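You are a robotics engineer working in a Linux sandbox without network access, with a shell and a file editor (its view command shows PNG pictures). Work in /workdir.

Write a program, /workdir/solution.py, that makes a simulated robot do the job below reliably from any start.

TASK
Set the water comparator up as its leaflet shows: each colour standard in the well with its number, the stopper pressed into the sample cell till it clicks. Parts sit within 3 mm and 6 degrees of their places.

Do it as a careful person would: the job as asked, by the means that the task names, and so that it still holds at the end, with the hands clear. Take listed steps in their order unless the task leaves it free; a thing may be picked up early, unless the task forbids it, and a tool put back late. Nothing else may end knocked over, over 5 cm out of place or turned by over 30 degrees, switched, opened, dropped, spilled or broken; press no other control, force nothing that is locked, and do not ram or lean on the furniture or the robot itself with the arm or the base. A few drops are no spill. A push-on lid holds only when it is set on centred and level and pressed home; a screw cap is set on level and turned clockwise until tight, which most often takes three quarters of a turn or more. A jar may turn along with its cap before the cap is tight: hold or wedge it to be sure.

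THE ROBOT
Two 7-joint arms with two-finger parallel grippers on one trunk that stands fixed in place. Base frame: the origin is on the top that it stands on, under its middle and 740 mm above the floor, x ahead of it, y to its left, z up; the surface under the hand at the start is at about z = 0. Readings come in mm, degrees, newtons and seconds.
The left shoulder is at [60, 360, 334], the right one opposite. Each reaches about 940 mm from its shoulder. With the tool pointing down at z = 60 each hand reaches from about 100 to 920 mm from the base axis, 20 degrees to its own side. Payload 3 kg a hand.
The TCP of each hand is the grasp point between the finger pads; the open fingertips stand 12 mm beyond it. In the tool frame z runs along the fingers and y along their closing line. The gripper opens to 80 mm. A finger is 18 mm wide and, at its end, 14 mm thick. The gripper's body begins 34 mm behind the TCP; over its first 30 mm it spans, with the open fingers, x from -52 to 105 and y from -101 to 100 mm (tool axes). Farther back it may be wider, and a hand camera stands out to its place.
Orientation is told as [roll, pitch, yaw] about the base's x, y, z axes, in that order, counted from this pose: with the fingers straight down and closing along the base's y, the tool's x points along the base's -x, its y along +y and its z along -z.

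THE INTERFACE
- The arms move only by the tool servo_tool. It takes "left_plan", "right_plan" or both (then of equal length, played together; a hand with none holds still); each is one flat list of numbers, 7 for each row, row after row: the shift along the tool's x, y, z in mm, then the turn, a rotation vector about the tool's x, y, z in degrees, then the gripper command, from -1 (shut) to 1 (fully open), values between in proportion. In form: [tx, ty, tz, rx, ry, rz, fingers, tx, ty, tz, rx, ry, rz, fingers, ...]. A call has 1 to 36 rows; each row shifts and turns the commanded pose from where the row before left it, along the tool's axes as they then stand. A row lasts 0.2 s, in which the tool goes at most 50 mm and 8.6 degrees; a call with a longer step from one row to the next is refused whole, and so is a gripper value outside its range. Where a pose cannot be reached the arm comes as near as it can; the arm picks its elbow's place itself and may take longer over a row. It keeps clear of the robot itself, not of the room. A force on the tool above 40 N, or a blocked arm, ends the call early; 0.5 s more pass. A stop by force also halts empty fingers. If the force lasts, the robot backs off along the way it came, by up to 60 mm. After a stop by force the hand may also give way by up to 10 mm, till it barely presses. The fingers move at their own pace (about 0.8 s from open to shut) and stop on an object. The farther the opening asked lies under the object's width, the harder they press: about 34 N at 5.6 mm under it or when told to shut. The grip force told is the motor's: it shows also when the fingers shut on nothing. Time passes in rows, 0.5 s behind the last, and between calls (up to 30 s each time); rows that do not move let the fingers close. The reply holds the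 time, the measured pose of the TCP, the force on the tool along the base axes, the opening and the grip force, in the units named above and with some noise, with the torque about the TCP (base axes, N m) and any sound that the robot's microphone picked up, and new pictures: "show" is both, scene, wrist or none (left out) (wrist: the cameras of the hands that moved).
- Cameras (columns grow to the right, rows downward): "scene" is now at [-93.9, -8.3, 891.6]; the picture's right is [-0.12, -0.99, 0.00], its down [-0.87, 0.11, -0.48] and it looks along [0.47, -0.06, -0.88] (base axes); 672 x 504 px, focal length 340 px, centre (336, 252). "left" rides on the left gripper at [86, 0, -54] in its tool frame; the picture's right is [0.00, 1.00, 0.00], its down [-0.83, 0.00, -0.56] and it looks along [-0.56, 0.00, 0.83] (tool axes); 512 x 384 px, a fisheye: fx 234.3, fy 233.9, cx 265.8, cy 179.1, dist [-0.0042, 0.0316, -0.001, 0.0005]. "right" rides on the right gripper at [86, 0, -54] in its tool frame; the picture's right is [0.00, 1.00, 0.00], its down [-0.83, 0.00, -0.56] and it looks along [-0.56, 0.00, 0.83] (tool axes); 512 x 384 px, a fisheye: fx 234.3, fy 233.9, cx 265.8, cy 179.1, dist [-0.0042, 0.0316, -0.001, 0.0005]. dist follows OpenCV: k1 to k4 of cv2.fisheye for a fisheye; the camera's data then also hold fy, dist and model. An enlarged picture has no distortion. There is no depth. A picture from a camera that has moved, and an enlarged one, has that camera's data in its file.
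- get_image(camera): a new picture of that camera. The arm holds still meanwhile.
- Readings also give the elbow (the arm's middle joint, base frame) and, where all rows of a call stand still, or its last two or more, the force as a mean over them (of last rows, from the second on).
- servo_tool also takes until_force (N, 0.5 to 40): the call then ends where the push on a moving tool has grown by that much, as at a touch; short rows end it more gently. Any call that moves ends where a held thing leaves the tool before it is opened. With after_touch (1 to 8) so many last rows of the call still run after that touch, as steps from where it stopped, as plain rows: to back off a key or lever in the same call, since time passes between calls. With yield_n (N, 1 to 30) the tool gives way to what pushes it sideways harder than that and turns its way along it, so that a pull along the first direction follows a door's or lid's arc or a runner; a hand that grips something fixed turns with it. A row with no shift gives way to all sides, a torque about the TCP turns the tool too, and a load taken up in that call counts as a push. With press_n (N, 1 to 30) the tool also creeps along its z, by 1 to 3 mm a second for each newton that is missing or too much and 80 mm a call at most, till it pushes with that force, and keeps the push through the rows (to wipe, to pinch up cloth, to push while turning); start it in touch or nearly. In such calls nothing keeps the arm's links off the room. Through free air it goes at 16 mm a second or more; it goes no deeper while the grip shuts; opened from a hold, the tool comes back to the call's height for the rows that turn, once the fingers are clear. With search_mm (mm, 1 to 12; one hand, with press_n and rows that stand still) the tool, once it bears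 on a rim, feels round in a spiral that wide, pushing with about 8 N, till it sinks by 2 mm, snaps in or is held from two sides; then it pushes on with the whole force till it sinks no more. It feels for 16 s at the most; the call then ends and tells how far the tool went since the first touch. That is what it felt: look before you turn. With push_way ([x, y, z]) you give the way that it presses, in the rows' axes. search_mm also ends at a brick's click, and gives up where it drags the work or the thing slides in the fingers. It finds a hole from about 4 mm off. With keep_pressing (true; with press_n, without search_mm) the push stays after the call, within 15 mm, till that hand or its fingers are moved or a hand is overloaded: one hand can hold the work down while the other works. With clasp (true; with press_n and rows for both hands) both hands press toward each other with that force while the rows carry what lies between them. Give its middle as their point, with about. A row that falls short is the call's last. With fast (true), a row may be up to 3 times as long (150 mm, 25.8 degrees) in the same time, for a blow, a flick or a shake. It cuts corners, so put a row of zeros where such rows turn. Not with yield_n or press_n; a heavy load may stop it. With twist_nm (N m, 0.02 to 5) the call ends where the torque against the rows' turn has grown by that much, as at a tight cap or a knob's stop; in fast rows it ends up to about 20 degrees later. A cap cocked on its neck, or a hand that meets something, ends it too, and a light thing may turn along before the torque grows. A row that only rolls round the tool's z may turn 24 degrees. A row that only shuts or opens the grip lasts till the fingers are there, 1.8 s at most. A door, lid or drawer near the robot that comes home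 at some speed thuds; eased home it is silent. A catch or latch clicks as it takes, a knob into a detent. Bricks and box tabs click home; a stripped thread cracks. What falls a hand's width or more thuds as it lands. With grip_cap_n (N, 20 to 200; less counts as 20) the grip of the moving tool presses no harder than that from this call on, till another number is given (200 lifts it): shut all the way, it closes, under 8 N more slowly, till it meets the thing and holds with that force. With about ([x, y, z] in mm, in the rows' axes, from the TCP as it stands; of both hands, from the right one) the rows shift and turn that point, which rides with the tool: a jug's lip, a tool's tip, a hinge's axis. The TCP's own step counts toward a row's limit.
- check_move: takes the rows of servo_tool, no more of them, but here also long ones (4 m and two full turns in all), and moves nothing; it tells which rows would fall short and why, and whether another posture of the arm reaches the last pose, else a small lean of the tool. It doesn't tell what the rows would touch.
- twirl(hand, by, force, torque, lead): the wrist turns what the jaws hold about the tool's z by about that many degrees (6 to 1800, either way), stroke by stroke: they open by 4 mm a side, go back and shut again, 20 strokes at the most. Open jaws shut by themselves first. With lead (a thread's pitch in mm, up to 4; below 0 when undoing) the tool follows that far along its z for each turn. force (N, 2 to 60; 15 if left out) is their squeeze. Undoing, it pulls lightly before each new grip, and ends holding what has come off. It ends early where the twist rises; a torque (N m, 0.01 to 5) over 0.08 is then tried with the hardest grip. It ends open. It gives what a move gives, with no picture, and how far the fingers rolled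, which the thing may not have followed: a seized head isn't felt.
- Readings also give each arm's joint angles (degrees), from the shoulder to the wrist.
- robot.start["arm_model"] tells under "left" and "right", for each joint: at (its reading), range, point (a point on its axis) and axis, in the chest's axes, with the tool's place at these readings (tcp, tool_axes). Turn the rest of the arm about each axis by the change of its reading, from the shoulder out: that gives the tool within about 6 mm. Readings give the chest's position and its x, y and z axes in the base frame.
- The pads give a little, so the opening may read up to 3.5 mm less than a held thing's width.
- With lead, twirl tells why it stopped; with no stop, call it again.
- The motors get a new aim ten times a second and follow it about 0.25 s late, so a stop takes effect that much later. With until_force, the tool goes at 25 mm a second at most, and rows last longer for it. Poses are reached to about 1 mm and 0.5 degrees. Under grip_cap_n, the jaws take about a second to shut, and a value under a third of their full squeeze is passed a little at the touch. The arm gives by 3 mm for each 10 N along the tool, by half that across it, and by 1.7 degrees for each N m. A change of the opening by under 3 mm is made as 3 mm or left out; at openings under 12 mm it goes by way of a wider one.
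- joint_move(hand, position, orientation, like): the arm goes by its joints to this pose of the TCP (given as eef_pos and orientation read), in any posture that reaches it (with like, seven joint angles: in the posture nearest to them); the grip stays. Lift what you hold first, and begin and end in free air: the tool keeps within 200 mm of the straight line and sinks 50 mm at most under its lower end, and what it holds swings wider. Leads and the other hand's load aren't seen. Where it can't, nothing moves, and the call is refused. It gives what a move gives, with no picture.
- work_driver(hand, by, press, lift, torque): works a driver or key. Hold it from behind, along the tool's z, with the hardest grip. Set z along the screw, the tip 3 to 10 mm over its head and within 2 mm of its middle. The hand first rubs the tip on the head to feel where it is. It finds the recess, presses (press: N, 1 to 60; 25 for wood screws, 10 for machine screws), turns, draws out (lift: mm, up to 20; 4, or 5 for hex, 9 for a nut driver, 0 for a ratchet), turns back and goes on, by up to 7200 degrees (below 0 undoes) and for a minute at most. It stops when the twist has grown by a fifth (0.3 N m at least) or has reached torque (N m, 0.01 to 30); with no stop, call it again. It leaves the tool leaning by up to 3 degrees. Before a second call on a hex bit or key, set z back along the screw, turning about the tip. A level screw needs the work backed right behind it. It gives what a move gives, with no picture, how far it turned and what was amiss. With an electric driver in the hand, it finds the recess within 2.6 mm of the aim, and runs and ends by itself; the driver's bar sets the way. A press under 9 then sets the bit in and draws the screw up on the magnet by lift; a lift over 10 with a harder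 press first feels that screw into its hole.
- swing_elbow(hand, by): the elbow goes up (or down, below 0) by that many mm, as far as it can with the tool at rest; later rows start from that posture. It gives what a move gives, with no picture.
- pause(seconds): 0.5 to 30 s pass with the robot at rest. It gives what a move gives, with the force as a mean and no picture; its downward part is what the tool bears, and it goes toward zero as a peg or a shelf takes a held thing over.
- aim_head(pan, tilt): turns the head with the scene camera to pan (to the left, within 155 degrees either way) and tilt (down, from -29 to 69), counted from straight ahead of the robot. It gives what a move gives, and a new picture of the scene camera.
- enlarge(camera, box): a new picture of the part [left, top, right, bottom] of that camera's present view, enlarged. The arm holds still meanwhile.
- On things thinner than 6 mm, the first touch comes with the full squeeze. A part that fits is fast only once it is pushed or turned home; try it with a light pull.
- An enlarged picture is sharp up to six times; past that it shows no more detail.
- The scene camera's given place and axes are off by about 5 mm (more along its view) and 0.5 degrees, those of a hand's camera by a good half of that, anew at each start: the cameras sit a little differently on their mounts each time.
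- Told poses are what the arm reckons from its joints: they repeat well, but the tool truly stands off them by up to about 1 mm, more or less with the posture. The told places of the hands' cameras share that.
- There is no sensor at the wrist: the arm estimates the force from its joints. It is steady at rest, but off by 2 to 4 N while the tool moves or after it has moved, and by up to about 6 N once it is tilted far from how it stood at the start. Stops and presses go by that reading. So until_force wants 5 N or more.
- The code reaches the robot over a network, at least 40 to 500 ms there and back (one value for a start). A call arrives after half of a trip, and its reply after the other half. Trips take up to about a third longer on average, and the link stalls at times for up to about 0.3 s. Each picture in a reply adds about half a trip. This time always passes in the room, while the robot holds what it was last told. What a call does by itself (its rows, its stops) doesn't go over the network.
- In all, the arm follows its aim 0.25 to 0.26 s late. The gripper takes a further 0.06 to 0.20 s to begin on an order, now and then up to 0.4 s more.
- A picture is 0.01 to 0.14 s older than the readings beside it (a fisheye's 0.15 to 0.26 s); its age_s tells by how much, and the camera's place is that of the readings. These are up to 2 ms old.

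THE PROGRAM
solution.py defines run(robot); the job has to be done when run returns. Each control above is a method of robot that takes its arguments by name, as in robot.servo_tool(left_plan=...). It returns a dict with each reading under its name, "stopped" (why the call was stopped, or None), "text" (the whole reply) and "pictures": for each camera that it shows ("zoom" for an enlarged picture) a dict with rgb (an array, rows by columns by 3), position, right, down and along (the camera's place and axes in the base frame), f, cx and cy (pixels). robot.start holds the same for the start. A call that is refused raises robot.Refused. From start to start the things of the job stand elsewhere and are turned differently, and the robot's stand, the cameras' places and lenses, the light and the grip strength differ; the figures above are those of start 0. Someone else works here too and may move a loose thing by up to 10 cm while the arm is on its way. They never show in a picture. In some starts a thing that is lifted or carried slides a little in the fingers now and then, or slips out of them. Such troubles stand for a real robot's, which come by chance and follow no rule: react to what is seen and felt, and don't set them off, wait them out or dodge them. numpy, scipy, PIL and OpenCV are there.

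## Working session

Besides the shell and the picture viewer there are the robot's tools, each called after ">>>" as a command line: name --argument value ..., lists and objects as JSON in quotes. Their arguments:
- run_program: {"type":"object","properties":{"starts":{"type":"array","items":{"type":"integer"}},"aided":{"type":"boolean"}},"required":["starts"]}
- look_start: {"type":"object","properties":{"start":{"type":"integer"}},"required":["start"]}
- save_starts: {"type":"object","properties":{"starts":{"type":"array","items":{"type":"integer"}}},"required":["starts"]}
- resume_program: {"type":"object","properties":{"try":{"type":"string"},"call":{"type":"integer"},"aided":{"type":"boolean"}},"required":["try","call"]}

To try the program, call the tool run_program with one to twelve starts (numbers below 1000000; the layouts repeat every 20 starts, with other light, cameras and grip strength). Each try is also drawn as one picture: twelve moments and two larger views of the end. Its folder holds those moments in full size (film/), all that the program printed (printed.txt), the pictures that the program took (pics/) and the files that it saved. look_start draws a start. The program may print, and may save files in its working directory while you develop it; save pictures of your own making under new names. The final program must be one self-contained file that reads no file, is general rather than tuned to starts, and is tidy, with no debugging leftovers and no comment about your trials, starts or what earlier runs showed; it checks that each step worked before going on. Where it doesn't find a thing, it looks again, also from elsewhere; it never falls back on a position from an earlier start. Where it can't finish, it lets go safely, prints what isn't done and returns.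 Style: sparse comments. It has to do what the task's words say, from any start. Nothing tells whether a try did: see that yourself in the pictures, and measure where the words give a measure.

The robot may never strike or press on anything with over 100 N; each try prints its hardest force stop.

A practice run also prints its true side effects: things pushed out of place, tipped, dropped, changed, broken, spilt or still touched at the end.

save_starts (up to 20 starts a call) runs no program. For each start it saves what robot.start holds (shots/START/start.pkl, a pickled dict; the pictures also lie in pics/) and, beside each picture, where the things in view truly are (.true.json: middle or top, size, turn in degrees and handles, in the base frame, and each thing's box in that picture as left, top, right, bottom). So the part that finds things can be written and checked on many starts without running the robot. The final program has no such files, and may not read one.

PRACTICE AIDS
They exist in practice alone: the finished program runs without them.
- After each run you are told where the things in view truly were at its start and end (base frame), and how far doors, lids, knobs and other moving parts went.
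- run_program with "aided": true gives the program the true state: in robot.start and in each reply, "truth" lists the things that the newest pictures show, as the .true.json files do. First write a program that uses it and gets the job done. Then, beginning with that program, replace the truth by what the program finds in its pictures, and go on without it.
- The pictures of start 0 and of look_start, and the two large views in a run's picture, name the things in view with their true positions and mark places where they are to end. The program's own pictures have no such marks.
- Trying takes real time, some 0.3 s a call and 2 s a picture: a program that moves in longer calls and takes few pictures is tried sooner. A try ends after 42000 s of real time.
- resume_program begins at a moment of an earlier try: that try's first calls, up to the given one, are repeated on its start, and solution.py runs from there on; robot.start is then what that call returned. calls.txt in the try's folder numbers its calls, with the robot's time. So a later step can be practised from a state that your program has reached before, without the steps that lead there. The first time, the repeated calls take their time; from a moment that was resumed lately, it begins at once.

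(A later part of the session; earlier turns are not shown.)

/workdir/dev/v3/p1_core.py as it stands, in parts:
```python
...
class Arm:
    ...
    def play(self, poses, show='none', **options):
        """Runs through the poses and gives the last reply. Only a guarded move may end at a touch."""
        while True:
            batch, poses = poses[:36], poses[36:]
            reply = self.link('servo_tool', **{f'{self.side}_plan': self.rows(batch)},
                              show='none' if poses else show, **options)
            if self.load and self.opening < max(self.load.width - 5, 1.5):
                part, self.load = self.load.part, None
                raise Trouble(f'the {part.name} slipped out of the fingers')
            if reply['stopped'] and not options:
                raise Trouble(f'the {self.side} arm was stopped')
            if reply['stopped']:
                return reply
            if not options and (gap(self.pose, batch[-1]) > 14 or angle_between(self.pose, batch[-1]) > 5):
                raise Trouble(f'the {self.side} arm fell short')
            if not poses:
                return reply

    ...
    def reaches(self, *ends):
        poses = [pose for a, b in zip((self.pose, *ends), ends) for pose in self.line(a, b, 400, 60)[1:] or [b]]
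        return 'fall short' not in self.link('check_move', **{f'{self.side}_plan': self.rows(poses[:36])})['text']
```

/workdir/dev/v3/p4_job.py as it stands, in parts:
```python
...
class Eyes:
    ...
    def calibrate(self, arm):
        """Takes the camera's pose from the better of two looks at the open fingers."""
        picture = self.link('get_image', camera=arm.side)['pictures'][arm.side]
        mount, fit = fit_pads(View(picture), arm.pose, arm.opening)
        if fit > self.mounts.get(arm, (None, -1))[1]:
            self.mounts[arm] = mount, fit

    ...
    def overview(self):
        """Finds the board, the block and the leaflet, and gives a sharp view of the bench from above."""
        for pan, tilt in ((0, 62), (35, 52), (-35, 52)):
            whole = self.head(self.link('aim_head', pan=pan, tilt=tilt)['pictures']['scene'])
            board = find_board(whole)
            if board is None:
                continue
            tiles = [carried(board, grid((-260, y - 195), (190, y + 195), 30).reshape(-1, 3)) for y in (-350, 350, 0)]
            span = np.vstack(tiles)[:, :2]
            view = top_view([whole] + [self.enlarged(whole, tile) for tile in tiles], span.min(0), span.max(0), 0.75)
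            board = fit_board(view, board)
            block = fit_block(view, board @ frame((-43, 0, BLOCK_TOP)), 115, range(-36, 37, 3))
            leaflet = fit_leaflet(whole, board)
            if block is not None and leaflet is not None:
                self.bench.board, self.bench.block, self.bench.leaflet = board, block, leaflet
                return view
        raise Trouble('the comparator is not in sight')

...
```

```bash
cd /workdir; sed -n 1230,1800p solution.py
```

```text
            if board is None:
                continue
            tiles = [carried(board, grid((-260, y - 195), (190, y + 195), 30).reshape(-1, 3)) for y in (-350, 350, 0)]
            span = np.vstack(tiles)[:, :2]
            view = top_view([whole] + [self.enlarged(whole, tile) for tile in tiles], span.min(0), span.max(0), 0.75)
            board = fit_board(view, board)
            block = fit_block(view, board @ frame((-43, 0, BLOCK_TOP)), 115, range(-36, 37, 3))
            leaflet = fit_leaflet(whole, board)
            if block is not None and leaflet is not None:
                self.bench.board, self.bench.block, self.bench.leaflet = board, block, leaflet
                return view
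        raise Trouble('the comparator is not in sight')

    def block(self, view):
        """Updates the block's pose from a hand's camera."""
        block = fit_block(view, self.bench.block)
        if block is None:
            block = fit_block(view, self.bench.block, 110, range(-30, 31, 3))
        if block is None:
            raise Trouble('the labels on the block are not in sight')
        step = block @ inv(self.bench.block)
        for part, pose in self.bench.parts.items():
            if self.bench.seated(part):
                self.bench.parts[part] = step @ pose
        self.bench.block = block

    def fits(self, views, part, guesses, reach):
        """The best pose of a resting part near each guess, with its score; one in a socket is favoured."""
        solids, sockets = self.bench.blinds(part), self.bench.sockets(part)
        found = []
        for guess in guesses:
            pose, fit = fit_part(views, part, guess, on_floor(part, guess, reach), solids, stiffness=0.003)
            if any(alike(pose, socket, 6) for socket in sockets):
                fit += 0.08
            elif not self.bench.carries(part, pose):
                fit -= 0.2
            found.append((pose, fit))
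        return found

    def search(self, view, part, places, guess=None):
        """Fits of a part near the guess; failing those, in its sockets and then over these places."""
        found = self.fits([view], part, [] if guess is None else self.bench.levels(part, guess), 4)
        if best(found)[1] < 0.85:
            found += self.fits([view], part, [s for s in self.bench.sockets(part) if view.shows(middle(part, s))], 2.5)
        places = places[view.shows(places)]
        if len(places) and (best(found)[1] < 0.85 or lean(best(found)[0]) > 10):
            guesses = candidates([view], part, places[::3] if part.length else places, 10)
            found += self.fits([view], part, [pose for guess in guesses for pose in self.bench.levels(part, guess)], 3)
        return found

    def note(self, part, found):
        """Takes the best of these fits for the part's pose if it is good, and keeps all as hints."""
        self.hints[part] = found
        pose, fit = best(found)
        if fit > SEEN[part]:
            self.bench.parts[part] = pose
        return fit > SEEN[part]

    def study(self, views, part, place):
        """The pose of a part near a place that best fits several views, however it lies or leans, and its score."""
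        reach, step = (63, 9) if part.length else (32, 4)
        near = self.bench.around(place, reach, step)
        places = np.vstack([near * (1, 1, 0) + level * UP for level in np.unique(near[:, 2])])
        guesses = [pose for pose in self.bench.sockets(part) if norm(middle(part, pose) - place) < 2 * reach]
        found = self.fits(views, part, guesses + candidates(views, part, places, 5), step)
        solids = self.bench.blinds(part)
        free = [fit_part(views, part, guess, any_way(part), solids, stiffness=0.003)
                for guess in [pose for pose, _ in found] + candidates(views, part, places, 4, leaning=True)]
        if free:
            pose, fit = fit_part(views, part, best(free)[0], any_way(part) / 2, solids, stiffness=0.003)
            found.append((pose, fit - 0.15))
        pose, fit = best(found)
        return pose, fit - 0.3 * (len(views) < 2)

    def close_up(self, view, part):
        """Updates an upright part's pose from close by, also if it has been moved."""
        guess = self.bench.parts.pop(part)
        if not self.note(part, self.search(view, part, self.bench.around(middle(part, guess), 130), guess)):
            raise Trouble(f'the {part.name} is not where it was seen')
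        pose = self.bench.parts[part]
        if part.length and alike(pose, guess, 15):
            # Seen edge on, the screen doesn't show where its ends are.
            self.bench.parts[part] = pose @ frame((carried(inv(pose), guess[:3, 3])[0], 0, 0))

    def still_there(self, view, part):
        """False if the picture should show the part where it was last seen, and doesn't."""
        pose = self.bench.parts[part]
        if self.bench.exposed(part, pose, view.eye) < 0.75:
            return True
        _, fit = fit_part([view], part, pose, on_floor(part, pose, 1.5), self.bench.blinds(part), stiffness=0.003)
        return fit > 0.33

    def note_band(self, view, part):
        if part in STANDARDS and part not in self.bands:
            self.bands[part] = band_ink(view, self.fits([view], part, [self.bench.parts[part]], 1.5)[0][0])

    def number_turn(self, view, part, pose):
        """How far a standard has turned about its axis since its band was noted."""
        now = band_ink(view, pose)
        degrees, match = best((2 * k, np.roll(self.bands[part], k) @ now) for k in range(-30, 30))
        return degrees if match > 0.7 else 0

    def in_hand(self, view, plan):
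        """Updates how a part sits in the fingers. It can slide down and turn between the pads."""
        tool, hidden = plan.arm.pose, []
        held = tool @ plan.hold
        ways = np.zeros((5, 6))
        ways[0, :3], ways[1, :3], ways[2, 3:], ways[3, :3], ways[4, 3:] = UP, tool[:3, 0], tool[:3, 1], tool[:3, 1], UP
        spread, enough = np.array([2.0, 0.5, 1.2, 0.3]), 0.4
        if plan.part.length:
            spread, enough = np.array([5.0, 3.0, 0.9, 0.6, 0.3]), 0.6
            under_arm = inv(plan.hold)[0, 3] - 105 * plan.far_end
            hidden = [box(held @ frame((under_arm, 0, 0)), (-150, -20, -20), (150, 20, 100))]
        for doubt in (np.ones(5), np.array([2.5, 3, 8, 1, 1])):
            scaled = (ways * doubt[:, None])[:len(spread)] * spread[:, None]
            pose, fit = fit_part([view], plan.part, held, scaled, hidden, tool[:3, 3], 0.012)
            if fit > 0.6:
                break
        if fit > enough:
            hold = inv(tool) @ pose
            flat = (1, 0 if plan.part.length else 1, 1)
            plan.hold = axis_frame(hold[:3, 3] * flat, unit(hold[:3, 2] * flat), plan.hold[:3, 1])


# ---------------------------------------------------------------- the job

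class Job:
    def __init__(self, robot):
        self.link, self.bench = Link(robot), Bench()
        self.arms = [Arm(self.link, side) for side in ('left', 'right')]
        self.planner, self.eyes = Planner(self.arms, self.bench), Eyes(self.link, self.bench)
        self.done, self.handled = set(), set()

    def swing(self, arm, bearing):
        """Takes the empty hand high round its shoulder. Going by the joints keeps the elbow on top."""
        start = arm.bearing(arm.pose[:3, 3])
        bearings = np.linspace(start, bearing, int(abs(bearing - start) // 65) + 2)
        ring = [arm.aloft(b) for b in bearings]
        if gap(arm.pose, ring[0]) > 20:
            arm.move(shifted(arm.pose, max(0, 165 - arm.pose[2, 3]) * UP), step=25)
            arm.fingers = 1.0
            arm.move(ring[0], step=45)
            arm.lift_elbow()
        for pose, joints in zip(ring[1:], arm.postures(ring[1:])[0]):
            self.link('joint_move', hand=arm.side, position=pose[:3, 3].tolist(),
                      orientation=[0.0, 0.0, float(heading(pose))], like=joints.tolist())

    def park(self, arm):
        if arm.load is not None:
            arm.feel([(arm.pose[2, 3], 4)], 6)
            self.let_go(arm.load)
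        if not arm.parked:
            self.swing(arm, PARK * arm.sign)

    def go(self, arm, goal, step=35.0, rest=2, **options):
        return arm.move(*self.planner.route(arm, goal), step=step, rest=rest, **options)

    def visit(self, poses):
        """Brings the open hand that has it easiest to one of the poses, the first rather; gives it and its view."""
        costs = [(strain + 0.2 * rank + 2 * arm.parked, arm, poses[rank]) for arm in self.arms if poses
                 for rank, strain in enumerate(arm.strain(poses, self.planner.room())) if np.isfinite(strain)]
        for _, arm, pose in sorted(costs, key=lambda c: c[0])[:6]:
            self.clear_for(arm)
            if arm.reaches(pose):
                arm.fingers = 1.0
                return arm, self.eyes.hand(arm, self.go(arm, pose, show='wrist'))
        raise Trouble('neither hand gets there')

    def other(self, arm):
        return self.arms[arm is self.arms[0]]

    def clear_for(self, arm):
        self.park(self.other(arm))
        if arm.parked:
            self.swing(arm, -50 * arm.sign)
        arm.lift_elbow()

    def begin(self):
        """Calibrates the hands' cameras on their fingers, and the head's on the block as a hand sees it."""
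        for arm in self.arms:
            self.eyes.calibrate(arm)
            self.park(arm)
            self.eyes.calibrate(arm)
        view = self.eyes.overview()
        told = self.bench.block
        over = shifted(told, 110 * UP)
        _, near = self.visit([tool_frame(carried(over, (0, y, 0)), heading(told)) for y in (0, -60, 60)])
        self.eyes.block(near)
        if gap(told, self.bench.block) < 30:
            fix = self.bench.block @ inv(told)
            self.eyes.head_fix, view.pose = fix @ self.eyes.head_fix, fix @ view.pose
            centre = (fix @ self.bench.board)[:3, 3] * (1, 1, 0)
            self.bench.board = fit_board(view, frame(centre, turn(heading(self.bench.board))))
            self.bench.leaflet = fix @ self.bench.leaflet
        self.take_stock(view)

    def take_stock(self, view):
        places = self.bench.places((-250, -520), (140, 520), 4)
        for part in reversed(PARTS):
            self.bench.parts.pop(part, None)
            if part is CELL and self.bench.seated(STOPPER):
                self.bench.parts[part] = self.bench.seat(part)
            else:
                self.eyes.note(part, self.eyes.search(view, part, places))
        self.done = {part for part in self.done if self.bench.seated(part)}

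    def survey(self):
        for arm in self.arms:
            self.park(arm)
        self.take_stock(self.eyes.overview())

    def views(self, stations, count):
        """Views from the first stations that a hand gets to. A station is a choice of poses."""
        views = []
        for poses in stations:
            if len(views) < count:
                with suppress(Trouble):
                    views.append(self.visit(poses)[1])
        return views

    def circle(self, part, place):
        """Views of a place from up to three sides."""
        def good(pose):
            in_sight = unhidden(carried(pose, CAMERA), place[None] + 8 * UP, self.bench.blinds(part))[0]
            return in_sight and self.planner.free(part, pose, 80, 14)
        over = np.append(place[:2], max(place[2], 55) + part.length / 4)
        stances = (45, 80), (0, 100), (70, 130), (-50, 150), (140, 130)
        stations = [[tool_frame(over + turn(yaw) @ (-back, 0, up), yaw)
                     for yaw in (side, side - 15, side + 15) for back, up in stances]
                    for side in (0, -90, 90, 180, -45, 45, -135, 135)]
        return self.views((list(filter(good, poses)) for poses in stations), 3)

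    def locate(self, part):
        """Makes sure of a part's pose: looks closely wherever it may be, and from lookouts for more such places."""
        bench = self.bench
        hints = self.eyes.hints.pop(part, []) + ([(bench.parts.pop(part), 2)] if part in bench.parts else [])
        lookouts = [[tool_frame(carried(bench.board, (x, y, 230)), heading(bench.board) + yaw) for x in (-50, 20)]
                    for y, yaw in ((-230, -90), (230, 90), (60, -90), (-60, 90), (-330, 0), (330, 0))]
        found, views, tried = [], [], []
        while best(found)[1] < SEEN[part] and len(tried) < 7:
            for view in views[:1]:
                hints += self.eyes.search(view, part, bench.around(view.eye, 300, 4))
            pose, fit = best(h for h in hints if all(norm(middle(part, h[0]) - place) > 30 for place in tried))
            if lookouts and fit < 0.5:
                views = self.views([lookouts.pop(0)], 1)
            elif fit > 0.3:
                tried.append(middle(part, pose))
                views = self.circle(part, tried[-1])
                found += [self.eyes.study(views, part, tried[-1])] if views else []
            else:
                break
        if best(found)[1] < SEEN[part]:
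            raise DeadEnd(f'the {part.name} is nowhere to be seen within reach')
        bench.parts[part] = best(found)[0]

    def choose(self, part):
        for plan in self.planner.moves(part, self.bench.parts[part]):
            self.clear_for(plan.arm)
            if plan.arm.reaches(*(above(pose, rise) for pose in (plan.pick, plan.place) for rise in (90, 0, 90))):
                return plan
        return None

    def take(self, plan, located):
        """Looks, reaches down, looks again and grips. False if the part isn't where the plan has it."""
        arm, part = plan.arm, plan.part
        planned = self.bench.parts[part]
        arm.fingers = plan.opening / 40 - 1
        view = self.eyes.hand(arm, self.go(arm, above(plan.pick, HOVER), show='wrist'))
        if not located:
            self.eyes.close_up(view, part)
        if not alike(self.bench.parts[part], planned, 7) or not self.eyes.still_there(view, part):
            return False
        pick = follow(part, planned, self.bench.parts[part]) @ plan.pick
        view = self.reach_in(plan, pick)
        if lean(planned) < 10:
            if not self.eyes.still_there(view, part):
                arm.move(above(arm.pose, HOVER), step=12)
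                return False
            self.eyes.note_band(view, part)
        arm.move(pick, rest=1)
        if plan.edgewise:
            arm.feel([(3, 0.5)], 5)
        self.close_on(plan, pick)
        del self.bench.parts[part]
        arm.move(shifted(arm.pose, 35 * UP), step=10)
        return True

    def reach_in(self, plan, pick):
        plan.arm.move(above(pick, HOVER), step=10)
        reply = plan.arm.move(pick, step=5, rest=2, until_force=8, show='wrist')
        if reply['stopped']:
            plan.arm.move(above(plan.arm.pose, HOVER), step=10)
            raise Trouble(f'the hand met something on its way to the {plan.part.name}')
        return self.eyes.hand(plan.arm, reply)

    def close_on(self, plan, pick):
        arm = plan.arm
        hold = inv(arm.pose) @ pick @ plan.hold
        arm.grip(0)
        if not -4 < arm.opening - plan.width < 2 or arm.opening < 1.5:
            arm.grip(plan.opening)
            arm.move(above(arm.pose, HOVER), step=10)
            raise Trouble(f'the fingers missed the {plan.part.name}')
        plan.hold[[0, 2], 3] = hold[[0, 2], 3]
        arm.load = plan

    def hand_over(self, plan):
        """Passes the screen from the hand that has it by its edges to the other, which takes it by its faces."""
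        giver, taker = plan.arm, self.other(plan.arm)
        meeting = frame(MEETING)
        self.swing(taker, 0)
        self.go(giver, meeting @ frame(axes=turn(0, 0, -45 * giver.sign)) @ inv(meeting) @ plan.place, step=25)
        plans = self.planner.plans(SCREEN, giver.pose @ plan.hold, self.planner.seats(SCREEN))
        onward = next((p for p in plans if p.arm is taker and abs((inv(giver.pose) @ p.pick)[0, 3]) > 92
                       and taker.reaches(above(p.pick, 90), p.pick)), None)
        try:
            if onward is None:
                raise Trouble('the other hand does not get to the screen')
            onward.opening = 40
            taker.grip(onward.opening)
            taker.move(above(onward.pick, 90), step=25)
            self.reach_in(onward, onward.pick)
            self.close_on(onward, onward.pick)
            giver.load = None
            giver.grip(80)
            giver.move(above(giver.pose, 60), step=10)
        finally:
            empty = taker if giver.load else giver
            empty.move(empty.aloft(0))
            self.park(empty)
        return onward

    def drag_screen(self):
        """Draws the lying screen clear of what is in the fingers' way."""
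        drags = self.planner.drags(self.bench.parts[SCREEN])
        shift, tools = next((drag for drag in drags if drag[1]), (None, []))
        arm, _ = self.visit([shifted(tool, 110 * UP) for tool in tools])
        arm.grip(0)
        if arm.feel([(100, 5), (24, 1)], 5):
            arm.move(shifted(arm.pose, shift), step=4, press_n=7)
        arm.move(shifted(arm.pose, 110 * UP), step=15)
        self.bench.parts[SCREEN] = shifted(self.bench.parts[SCREEN], shift)

    def poise(self, arm, goal):
        for _ in range(3):
            arm.move(goal, step=8, rest=1)
            if norm((arm.pose - goal)[:2, 3]) < 0.35:
                break

    def sight_seat(self, plan, reply):
        """Sets the plan's target and hold right from what is seen above the seat."""
        part, before = plan.part, self.bench.block
        view = self.eyes.hand(plan.arm, reply)
        if part is SCREEN:
            self.sight_slot(plan, view)
        else:
            self.eyes.block(view)
            self.eyes.in_hand(view, plan)
        plan.target = frame(self.bench.seat(part)[:3, 3], (self.bench.block @ inv(before) @ plan.target)[:3, :3])
        if part is STOPPER and best(self.eyes.fits([view], CELL, [self.bench.seat(CELL)], 1))[1] < 0.5:
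            self.done.discard(CELL)
            raise Trouble('the sample cell is not in its well')

    def sight_slot(self, plan, view):
        """The hand's camera sees the screen edge on: it tells where the slot runs, the head's where it ends."""
        whole = self.eyes.whole()
        side = self.eyes.enlarged(whole, carried(self.bench.block, box_skin((-45, -150, 0), (60, 150, 90), 300)))
        block = fit_block(side, self.bench.block, 110, range(-30, 31, 3))
        if block is None:
            raise Trouble('the labels on the block are not in sight')
        if gap(block, self.bench.block) > 6:
            self.bench.block = block
            return
        self.bench.block = fit_slot(view, self.bench.block)
        side.pose = self.bench.block @ inv(block) @ side.pose
        self.eyes.in_hand(side, plan)

    def insert(self, plan):
        arm, part = plan.arm, plan.part
        depth = 8.0 if part is STOPPER else WELL_DEPTH
        aside = self.bench.block[:3, 0] * (-10 if part is SCREEN else 0)
        for attempt in range(5):
            for _ in range(3):
                aim = plan.place
                over = shifted(aim, aside + (depth + SLIDE + 8) * UP)
                self.sight_seat(plan, self.go(arm, over, step=25, show='wrist'))
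                if gap(aim, plan.place) < 6:
                    break
            if part is SCREEN:
                down = self.slide_in(plan, (1, 2, 1, 3, 0)[attempt])
            else:
                self.poise(arm, shifted(plan.place, (depth + 4) * UP))
                down = self.press(plan) if part is STOPPER else self.sink(plan)
            if down:
                return
            arm.move(shifted(arm.pose, (depth + (25 if part is SCREEN else 10) - self.height(plan)) * UP), step=5)
        raise Trouble(f'the {part.name} does not go in')

    def height(self, plan):
        return (plan.arm.pose @ plan.hold)[2, 3] - plan.target[2, 3]

    def feel_for_hole(self, arm, force):
        down = [float(v) for v in -arm.pose[2, :3]]
        arm.play([arm.pose] * 10, press_n=force, search_mm=4, push_way=down)

    def sink(self, plan):
        """Lowers a part into its well, slowly at the mouth and the floor. Tells whether it is down."""
        for force in (10, 16, 20):
            height = self.height(plan)
            if height > 2:
                plan.arm.feel([(min(9, height - 2), 1.5), (height - 13, 4), (8, 1)], force)
            if force == 16 and self.height(plan) > WELL_DEPTH - 4:
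                self.feel_for_hole(plan.arm, 12)
        return self.height(plan) < 3.5

    def face_front(self, plan):
        """Turns a standard in its well back to how its number faced, if the hand has room for that."""
        arm, held = plan.arm, plan.arm.pose @ plan.hold
        turned = self.eyes.number_turn(self.eyes.hand(arm), plan.part, shifted(held, -self.height(plan) * UP))
        goal = spun(held, -turned) @ inv(plan.hold)
        if 4 < abs(turned) <= 30 and self.planner.free(plan.part, goal, plan.width + 6, 0):
            arm.move(goal, rest=1, until_force=10)

    def slide_in(self, plan, past):
        """The slot is barely longer than the screen: one corner dips in and finds its end, then the other sinks."""
        end = plan.far_end
        corner = frame((end * SCREEN.length / 2, 0, 0))

        def tool(along, depth, tilt):
            dip = frame((end * along, 0, WELL_DEPTH - depth), turn(0, end * tilt))
            return plan.target @ corner @ dip @ inv(corner) @ inv(plan.hold)
        marks = [(-4, -10, 4), (-4, 6, 4), (past, 6, 4), (past, 6, 0), (past / 2, 12, 0)]
        self.poise(plan.arm, tool(*marks[0]))
        path = [tool(*mark) for a, b, rows in zip(marks, marks[1:], (11, 4, 7, 3))
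                for mark in np.linspace(a, b, rows + 1)[1:]]
        if plan.arm.play(path, until_force=14)['stopped']:
            return False
        plan.arm.feel([(self.height(plan) - 4, 3), (8, 1)], 12)
        return self.height(plan) < 9

    def press(self, plan):
        """Presses the stopper into the cell. Tells whether it clicked."""
        self.link.sounds.clear()
        plan.arm.feel([(self.height(plan) + 12, 1)], 30)
        if not self.clicked() and self.height(plan) > 3:
            plan.arm.move(shifted(plan.arm.pose, 8 * UP), step=4)
            self.feel_for_hole(plan.arm, 30)
        return self.clicked() or self.height(plan) < 3

    def clicked(self):
        return any('snap' in sound or 'click' in sound for sound in self.link.sounds)

    def let_go(self, plan):
        """Opens, draws back and looks at how the part stands."""
        arm, part = plan.arm, plan.part
        pushed = arm.read('contact_force')[2]
        if pushed > 8:
            arm.move(shifted(arm.pose, 0.25 * pushed * UP))
        self.bench.parts[part], arm.load = arm.pose @ plan.hold, None
        arm.grip(min(plan.width + 7, 80))
        return self.eyes.hand(arm, arm.move(shifted(arm.pose, HOVER * UP), step=12, rest=2, show='wrist'))

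    def set_down(self, plan):
        self.go(plan.arm, shifted(plan.place, 25 * UP), step=25, rest=1)
        plan.arm.feel([(16, 4), (18, 1.2)], 6)
        self.let_go(plan)

    def check(self, view, part):
        """Counts a part as done if the picture shows it down in its seat."""
        seat = self.bench.seat(part)
        if part is SCREEN:
            # The hand's camera sees it edge on, so the next survey is its check.
            return self.done.add(part)
        ways = [(0, 0, 4, 0, 0, 0), (0.3, 0, 0, 0, 0, 0), (0, 0.4, 0, 0, 0, 0)]
        pose, fit = fit_part([view], part, seat, ways, self.bench.blinds(part), stiffness=0.01)
        if fit < 0.4:
            raise Trouble(f'the {part.name} is not in its place')
        self.bench.parts[part] = pose
        if pose[2, 3] - seat[2, 3] < 3 and (part is not STOPPER or self.clicked()):
            self.done.add(part)

    def push_home(self, part):
        """Presses with shut fingertips on a part that stands in its seat but may not be down."""
        top = carried(self.bench.seat(part), (0, 0, part.height + 12))
        yaws = np.array([-90, 90] if part is SCREEN else [0, -20, 20]) + heading(self.bench.block)
        arm, _ = self.visit([tool_frame(top + 35 * UP, yaw, pitch) for yaw in yaws for pitch in (0, 10)])
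        arm.grip(0)
        self.link.sounds.clear()
        arm.feel([(22, 4), (26, 1)], 33 if part is STOPPER else 10)
        rest = arm.pose[2, 3] - top[2]
        arm.move(shifted(arm.pose, 45 * UP), step=10)
        if rest > 2.5:
            raise Trouble(f'the {part.name} does not go down')
        self.done.add(part)

    def advance(self, part):
        """One step toward having the part in its seat."""
        located = part in self.handled or part not in self.bench.parts or lean(self.bench.parts[part]) > 5
        self.handled.add(part)
        if located:
            self.locate(part)
        if self.bench.seated(part):
            return self.push_home(part)
        plan = self.choose(part)
        if plan is None and part is SCREEN and lean(self.bench.parts[part]) > 60:
            return self.drag_screen()
        if plan is None:
            raise (DeadEnd if located else Trouble)(f'neither hand can take the {part.name}')
        if not self.take(plan, located):
            return
        if plan.edgewise:
            plan = self.hand_over(plan)
        if gap(plan.target, self.bench.seat(part)) < 1:
            self.insert(plan)
            if part in self.eyes.bands:
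                self.face_front(plan)
            self.check(self.let_go(plan), part)
        else:
            self.set_down(plan)

    def free_hands(self):
        """Stands a held part on the bench."""
        for arm in self.arms:
            plan = arm.load
            if plan is not None:
                arm.move(shifted(arm.pose, 35 * UP), step=10)
                plan.target = self.planner.refuge(plan)
                self.set_down(plan)

    def install(self, part):
        for _ in range(9):
            if part in self.done or (part is STOPPER and CELL not in self.done):
                return
            try:
                self.advance(part)
            except DeadEnd as trouble:
                return print(trouble)
            except Trouble as trouble:
                print(f'{trouble}; looking again')
                self.persist(self.free_hands)
                self.persist(self.survey)

    def persist(self, step):
        for _ in range(3):
            try:
                step()
                return True
            except Trouble as trouble:
                print(trouble)
        return False

    def run(self):
        if not self.persist(self.begin):
            return
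        for _ in range(2):
            for part in PARTS:
                self.install(part)
            self.persist(self.survey)
            if len(self.done) == len(PARTS):
                return


def run(robot):
    job = Job(robot)
    job.run()
    left = [part.name for part in PARTS if part not in job.done]
    print(f'not done: {", ".join(left)}' if left else 'the comparator is set up')
```

View /workdir/runs/026_start306/film.png

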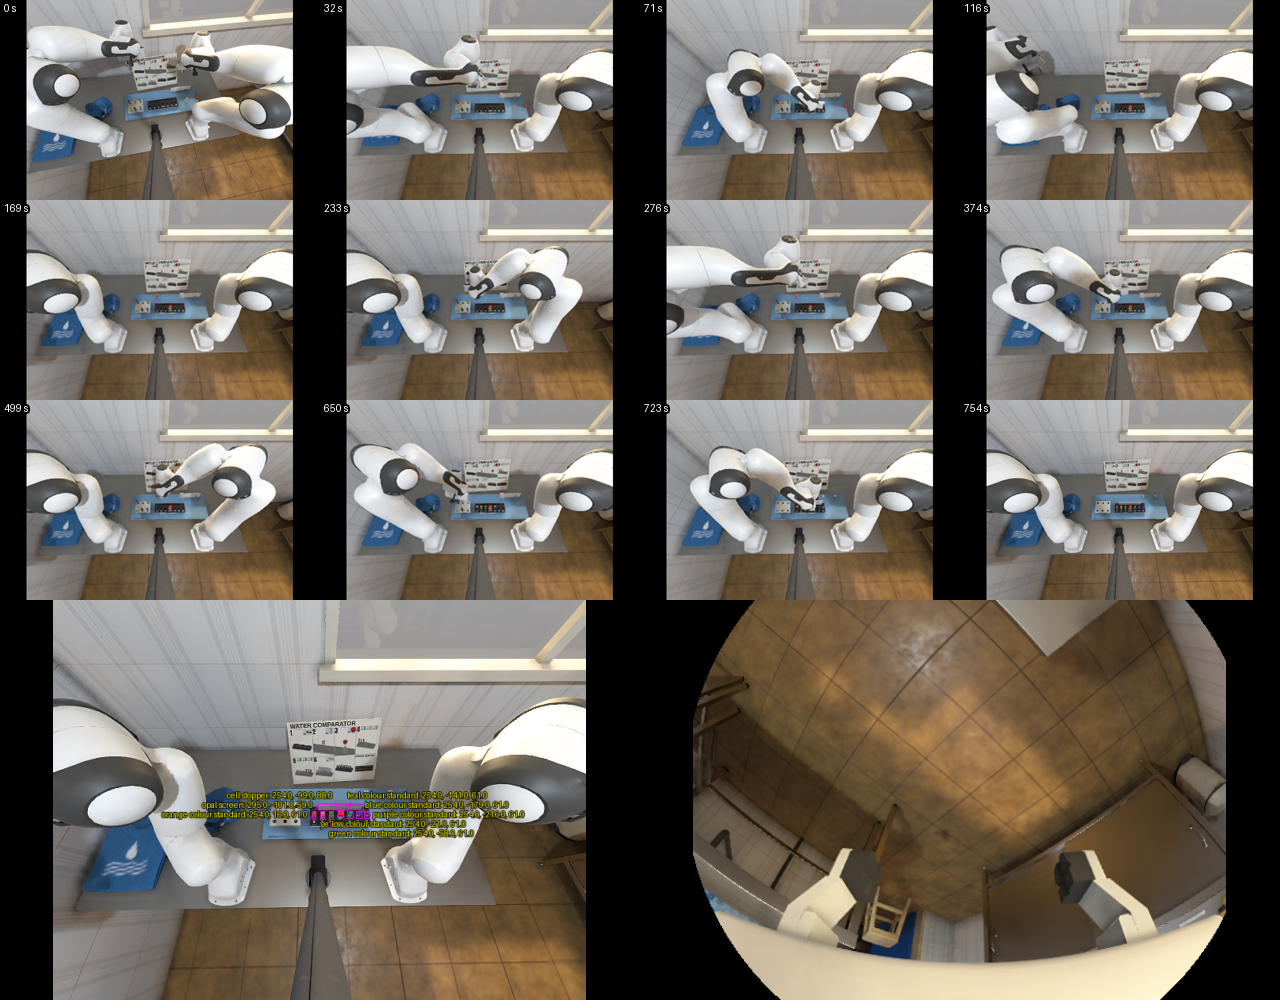

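```bash
cd /workdir; awk '{printf "%s:%s:%s ", $1,$2,$4} END{print ""}' runs/026_start306/calls.txt | sed 's/servo_tool/sv/g; s/joint_move/jm/g; s/check_move/ck/g; s/get_image/GI/g; s/enlarge/EN/g; s/aim_head/AIM/g' | fold -w 220; ls runs/026_start306/pics | grep png | tr '\n' ' '
```

```text
1:0.1:GI 2:1.1:sv 3:3.2:sv 4:5.5:jm 5:7.8:jm 6:10.2:jm 7:10.3:GI 8:10.7:GI 9:11.7:sv 10:13.3:sv 11:15.5:jm 12:17.8:jm 13:20.1:jm 14:20.2:GI 15:21.6:AIM 16:22.0:EN 17:22.1:EN 18:22.3:EN 19:26.9:jm 20:29.4:jm 21:31.9:jm 22
:32.0:ck 23:35.0:sv 24:47.9:ck 25:50.8:sv 26:51.8:sv 27:55.2:sv 28:56.4:sv 29:57.6:sv 30:59.4:sv 31:63.7:sv 32:65.7:sv 33:66.8:sv 34:70.5:sv 35:72.0:sv 36:74.3:sv 37:74.8:ck 38:78.2:sv 39:79.4:sv 40:82.6:sv 41:83.8:sv 42
:85.0:sv 43:86.8:sv 44:92.5:sv 45:94.5:sv 46:95.5:sv 47:96.5:sv 48:101.8:sv 49:102.8:sv 50:105.0:sv 51:106.3:sv 52:109.9:sv 53:111.1:swing_elbow 54:113.7:jm 55:115.9:jm 56:118.9:jm 57:121.2:jm 58:123.9:jm 59:126.4:jm 60:
128.9:jm 61:129.0:ck 62:132.3:sv 63:133.3:sv 64:136.7:sv 65:137.9:sv 66:138.9:sv 67:140.7:sv 68:145.2:sv 69:147.4:sv 70:150.1:sv 71:154.2:sv 72:155.2:sv 73:157.4:sv 74:158.9:sv 75:161.5:sv 76:164.2:jm 77:166.8:jm 78:169.
5:jm 79:170.6:AIM 80:170.9:EN 81:171.1:EN 82:171.3:EN 83:179.5:jm 84:182.0:jm 85:184.5:jm 86:184.7:ck 87:187.7:sv 88:188.0:ck 89:192.0:sv 90:193.7:sv 91:196.1:sv 92:198.4:jm 93:200.8:jm 94:203.4:jm 95:206.1:jm 96:208.6:j
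m 97:211.1:jm 98:211.2:ck 99:214.1:sv 100:220.7:ck 101:224.7:sv 102:225.7:sv 103:229.1:sv 104:230.2:sv 105:231.3:sv 106:233.1:sv 107:236.8:sv 108:239.0:sv 109:241.6:sv 110:245.5:sv 111:246.5:sv 112:248.7:sv 113:250.2:sv 
114:252.8:sv 115:255.9:jm 116:258.6:jm 117:261.1:jm 118:262.2:AIM 119:262.5:EN 120:262.7:EN 121:262.9:EN 122:271.1:jm 123:273.7:jm 124:276.3:jm 125:276.4:ck 126:279.4:sv 127:279.7:ck 128:283.8:sv 129:285.4:sv 130:287.8:s
v 131:290.1:jm 132:292.6:jm 133:295.1:jm 134:297.8:jm 135:300.3:jm 136:302.8:jm 137:302.9:ck 138:305.8:sv 139:313.2:ck 140:317.2:sv 141:318.2:sv 142:321.4:sv 143:322.6:sv 144:323.8:sv 145:325.6:sv 146:329.3:sv 147:331.5:
sv 148:334.1:sv 149:338.2:sv 150:339.3:sv 151:341.5:sv 152:343.0:sv 153:345.6:sv 154:348.6:jm 155:351.1:jm 156:353.6:jm 157:354.7:AIM 158:355.0:EN 159:355.2:EN 160:355.4:EN 161:365.2:jm 162:367.7:jm 163:370.2:jm 164:370.
3:ck 165:374.1:sv 166:374.4:ck 167:378.5:sv 168:380.1:sv 169:382.5:sv 170:384.7:jm 171:387.1:jm 172:389.5:jm 173:392.0:jm 174:394.5:jm 175:397.1:jm 176:397.2:ck 177:400.0:sv 178:406.5:ck 179:410.5:sv 180:411.5:sv 181:414
.9:sv 182:416.1:sv 183:417.3:sv 184:419.1:sv 185:422.8:sv 186:425.0:sv 187:427.6:sv 188:431.6:sv 189:432.6:sv 190:434.9:sv 191:436.4:sv 192:439.0:sv 193:442.0:jm 194:444.5:jm 195:447.0:jm 196:448.1:AIM 197:448.4:EN 198:4
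48.6:EN 199:448.8:EN 200:457.2:jm 201:459.9:jm 202:462.4:jm 203:462.5:ck 204:465.5:sv 205:465.9:ck 206:469.9:sv 207:471.5:sv 208:473.9:sv 209:476.1:jm 210:478.5:jm 211:481.1:jm 212:483.8:jm 213:486.3:jm 214:488.8:jm 215:
488.9:ck 216:491.8:sv 217:499.1:ck 218:503.1:sv 219:504.0:sv 220:507.3:sv 221:508.4:sv 222:509.6:sv 223:511.4:sv 224:515.1:sv 225:517.1:sv 226:518.2:sv 227:519.2:sv 228:523.7:sv 229:523.9:GI 230:525.5:sv 231:527.7:sv 232
:528.3:ck 233:530.9:sv 234:531.9:sv 235:535.3:sv 236:536.5:sv 237:537.7:sv 238:539.6:sv 239:545.0:sv 240:547.1:sv 241:549.0:sv 242:553.3:sv 243:553.4:GI 244:554.3:sv 245:555.8:sv 246:558.0:sv 247:559.9:sv 248:561.9:sv 24
9:564.3:jm 250:566.4:jm 251:568.8:jm 252:571.1:jm 253:573.7:jm 254:576.4:jm 255:578.9:jm 256:579.0:ck 257:582.0:sv 258:583.0:sv 259:586.5:sv 260:587.6:sv 261:588.7:sv 262:590.5:sv 263:595.6:sv 264:597.6:sv 265:598.6:sv 2
66:599.7:sv 267:604.4:sv 268:604.5:GI 269:606.0:sv 270:608.3:sv 271:608.9:ck 272:611.3:sv 273:613.4:sv 274:616.8:sv 275:618.0:sv 276:619.2:sv 277:621.0:sv 278:626.7:sv 279:628.8:sv 280:629.8:sv 281:630.8:sv 282:635.5:sv 
283:635.6:GI 284:637.2:sv 285:639.5:sv 286:640.1:ck 287:643.5:sv 288:645.7:sv 289:649.1:sv 290:650.3:sv 291:651.5:sv 292:653.4:sv 293:660.3:sv 294:662.4:sv 295:663.4:sv 296:664.4:sv 297:669.0:sv 298:669.1:GI 299:670.4:sv
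 300:672.6:sv 301:673.2:ck 302:676.6:sv 303:678.6:sv 304:681.8:sv 305:683.0:sv 306:684.2:sv 307:686.0:sv 308:692.8:sv 309:694.8:sv 310:695.8:sv 311:696.9:sv 312:701.3:sv 313:701.4:GI 314:703.4:sv 315:705.6:sv 316:706.0:c
k 317:709.8:sv 318:711.0:sv 319:714.2:sv 320:715.4:sv 321:716.6:sv 322:718.4:sv 323:722.9:sv 324:723.1:GI 325:723.3:EN 326:725.5:sv 327:726.6:sv 328:732.2:sv 329:735.7:sv 330:736.7:sv 331:738.9:sv 332:740.4:sv 333:742.4:
sv 334:743.7:swing_elbow 335:745.7:jm 336:747.9:jm 337:750.1:jm 338:752.4:jm 339:753.5:AIM 340:753.8:EN 341:754.0:EN 342:754.1:EN 
000_left.png 000_right.png 000_scene.png 001_left.png 008_left.png 009_right.png 017_right.png 018_scene.png 019_zoom.png 020_zoom.png 021_zoom.png 028_left.png 031_left.png 033_left.png 038_left.png 045_left.png 047_left.png 050_left.png 055_left.png 063_left.png 078_right.png 081_right.png 086_right.png 092_right.png 100_scene.png 101_zoom.png 102_zoom.png 103_zoom.png 109_left.png 111_left.png 123_right.png 126_right.png 128_right.png 133_right.png 139_right.png 146_scene.png 147_zoom.png 148_zoom.png 149_zoom.png 155_left.png 157_left.png 168_right.png 171_right.png 173_right.png 177_right.png 183_right.png 190_scene.png 191_zoom.png 192_zoom.png 193_zoom.png 198_left.png 201_left.png 212_right.png 214_right.png 216_right.png 221_right.png 226_right.png 233_scene.png 234_zoom.png 235_zoom.png 236_zoom.png 241_left.png 243_left.png 254_right.png 257_right.png 259_right.png 263_right.png 268_right.png 271_right.png 273_right.png 275_right.png 279_right.png 284_right.png 287_right.png 298_left.png 301_left.png 305_left.png 310_left.png 312_left.png 314_left.png 316_left.png 321_left.png 326_left.png 328_left.png 330_left.png 332_left.png 337_left.png 342_left.png 344_left.png 346_left.png 348_left.png 353_left.png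 358_left.png 360_left.png 362_left.png 364_left.png 368_left.png 370_scene.png 371_zoom.png 377_left.png 385_scene.png 386_zoom.png 387_zoom.png 388_zoom.png 
```

```bash
cd /workdir; P=runs/026_start306/pics; python3 dev/mont.py pics/a.png 2 760 $P/086_right.png $P/133_right.png $P/263_right.png $P/279_right.png; cat $P/086_right.json | head -c 900; echo; cat dev/mont.py
```

```text
{"position": [168.0, 15.7, 196.7], "right": [0.0014, 1.0, 0.0], "down": [0.8254, -0.0011, 0.5644], "along": [0.5644, -0.0007, -0.8255], "f": 234.3, "cx": 265.8, "cy": 179.1, "fy": 233.9, "dist": [-0.0042, 0.0316, -0.001, 0.0005], "model": "fisheye", "age_s": 0.228}
import sys
from PIL import Image, ImageDraw
def mont(out, fs, cols=3, w=512):
    h=w*3//4
    rows=(len(fs)+cols-1)//cols
    M=Image.new('RGB',(w*cols,h*rows))
    for i,f in enumerate(fs):
        im=Image.open(f).convert('RGB').resize((w,h),Image.LANCZOS)
        ImageDraw.Draw(im).text((3,3),'/'.join(f.split('/')[-3::2]),fill=(255,255,0))
        M.paste(im,((i%cols)*w,(i//cols)*h))
    M.save(out)
if __name__=='__main__':
    mont(sys.argv[1], sys.argv[4:], int(sys.argv[2]), int(sys.argv[3]))
```

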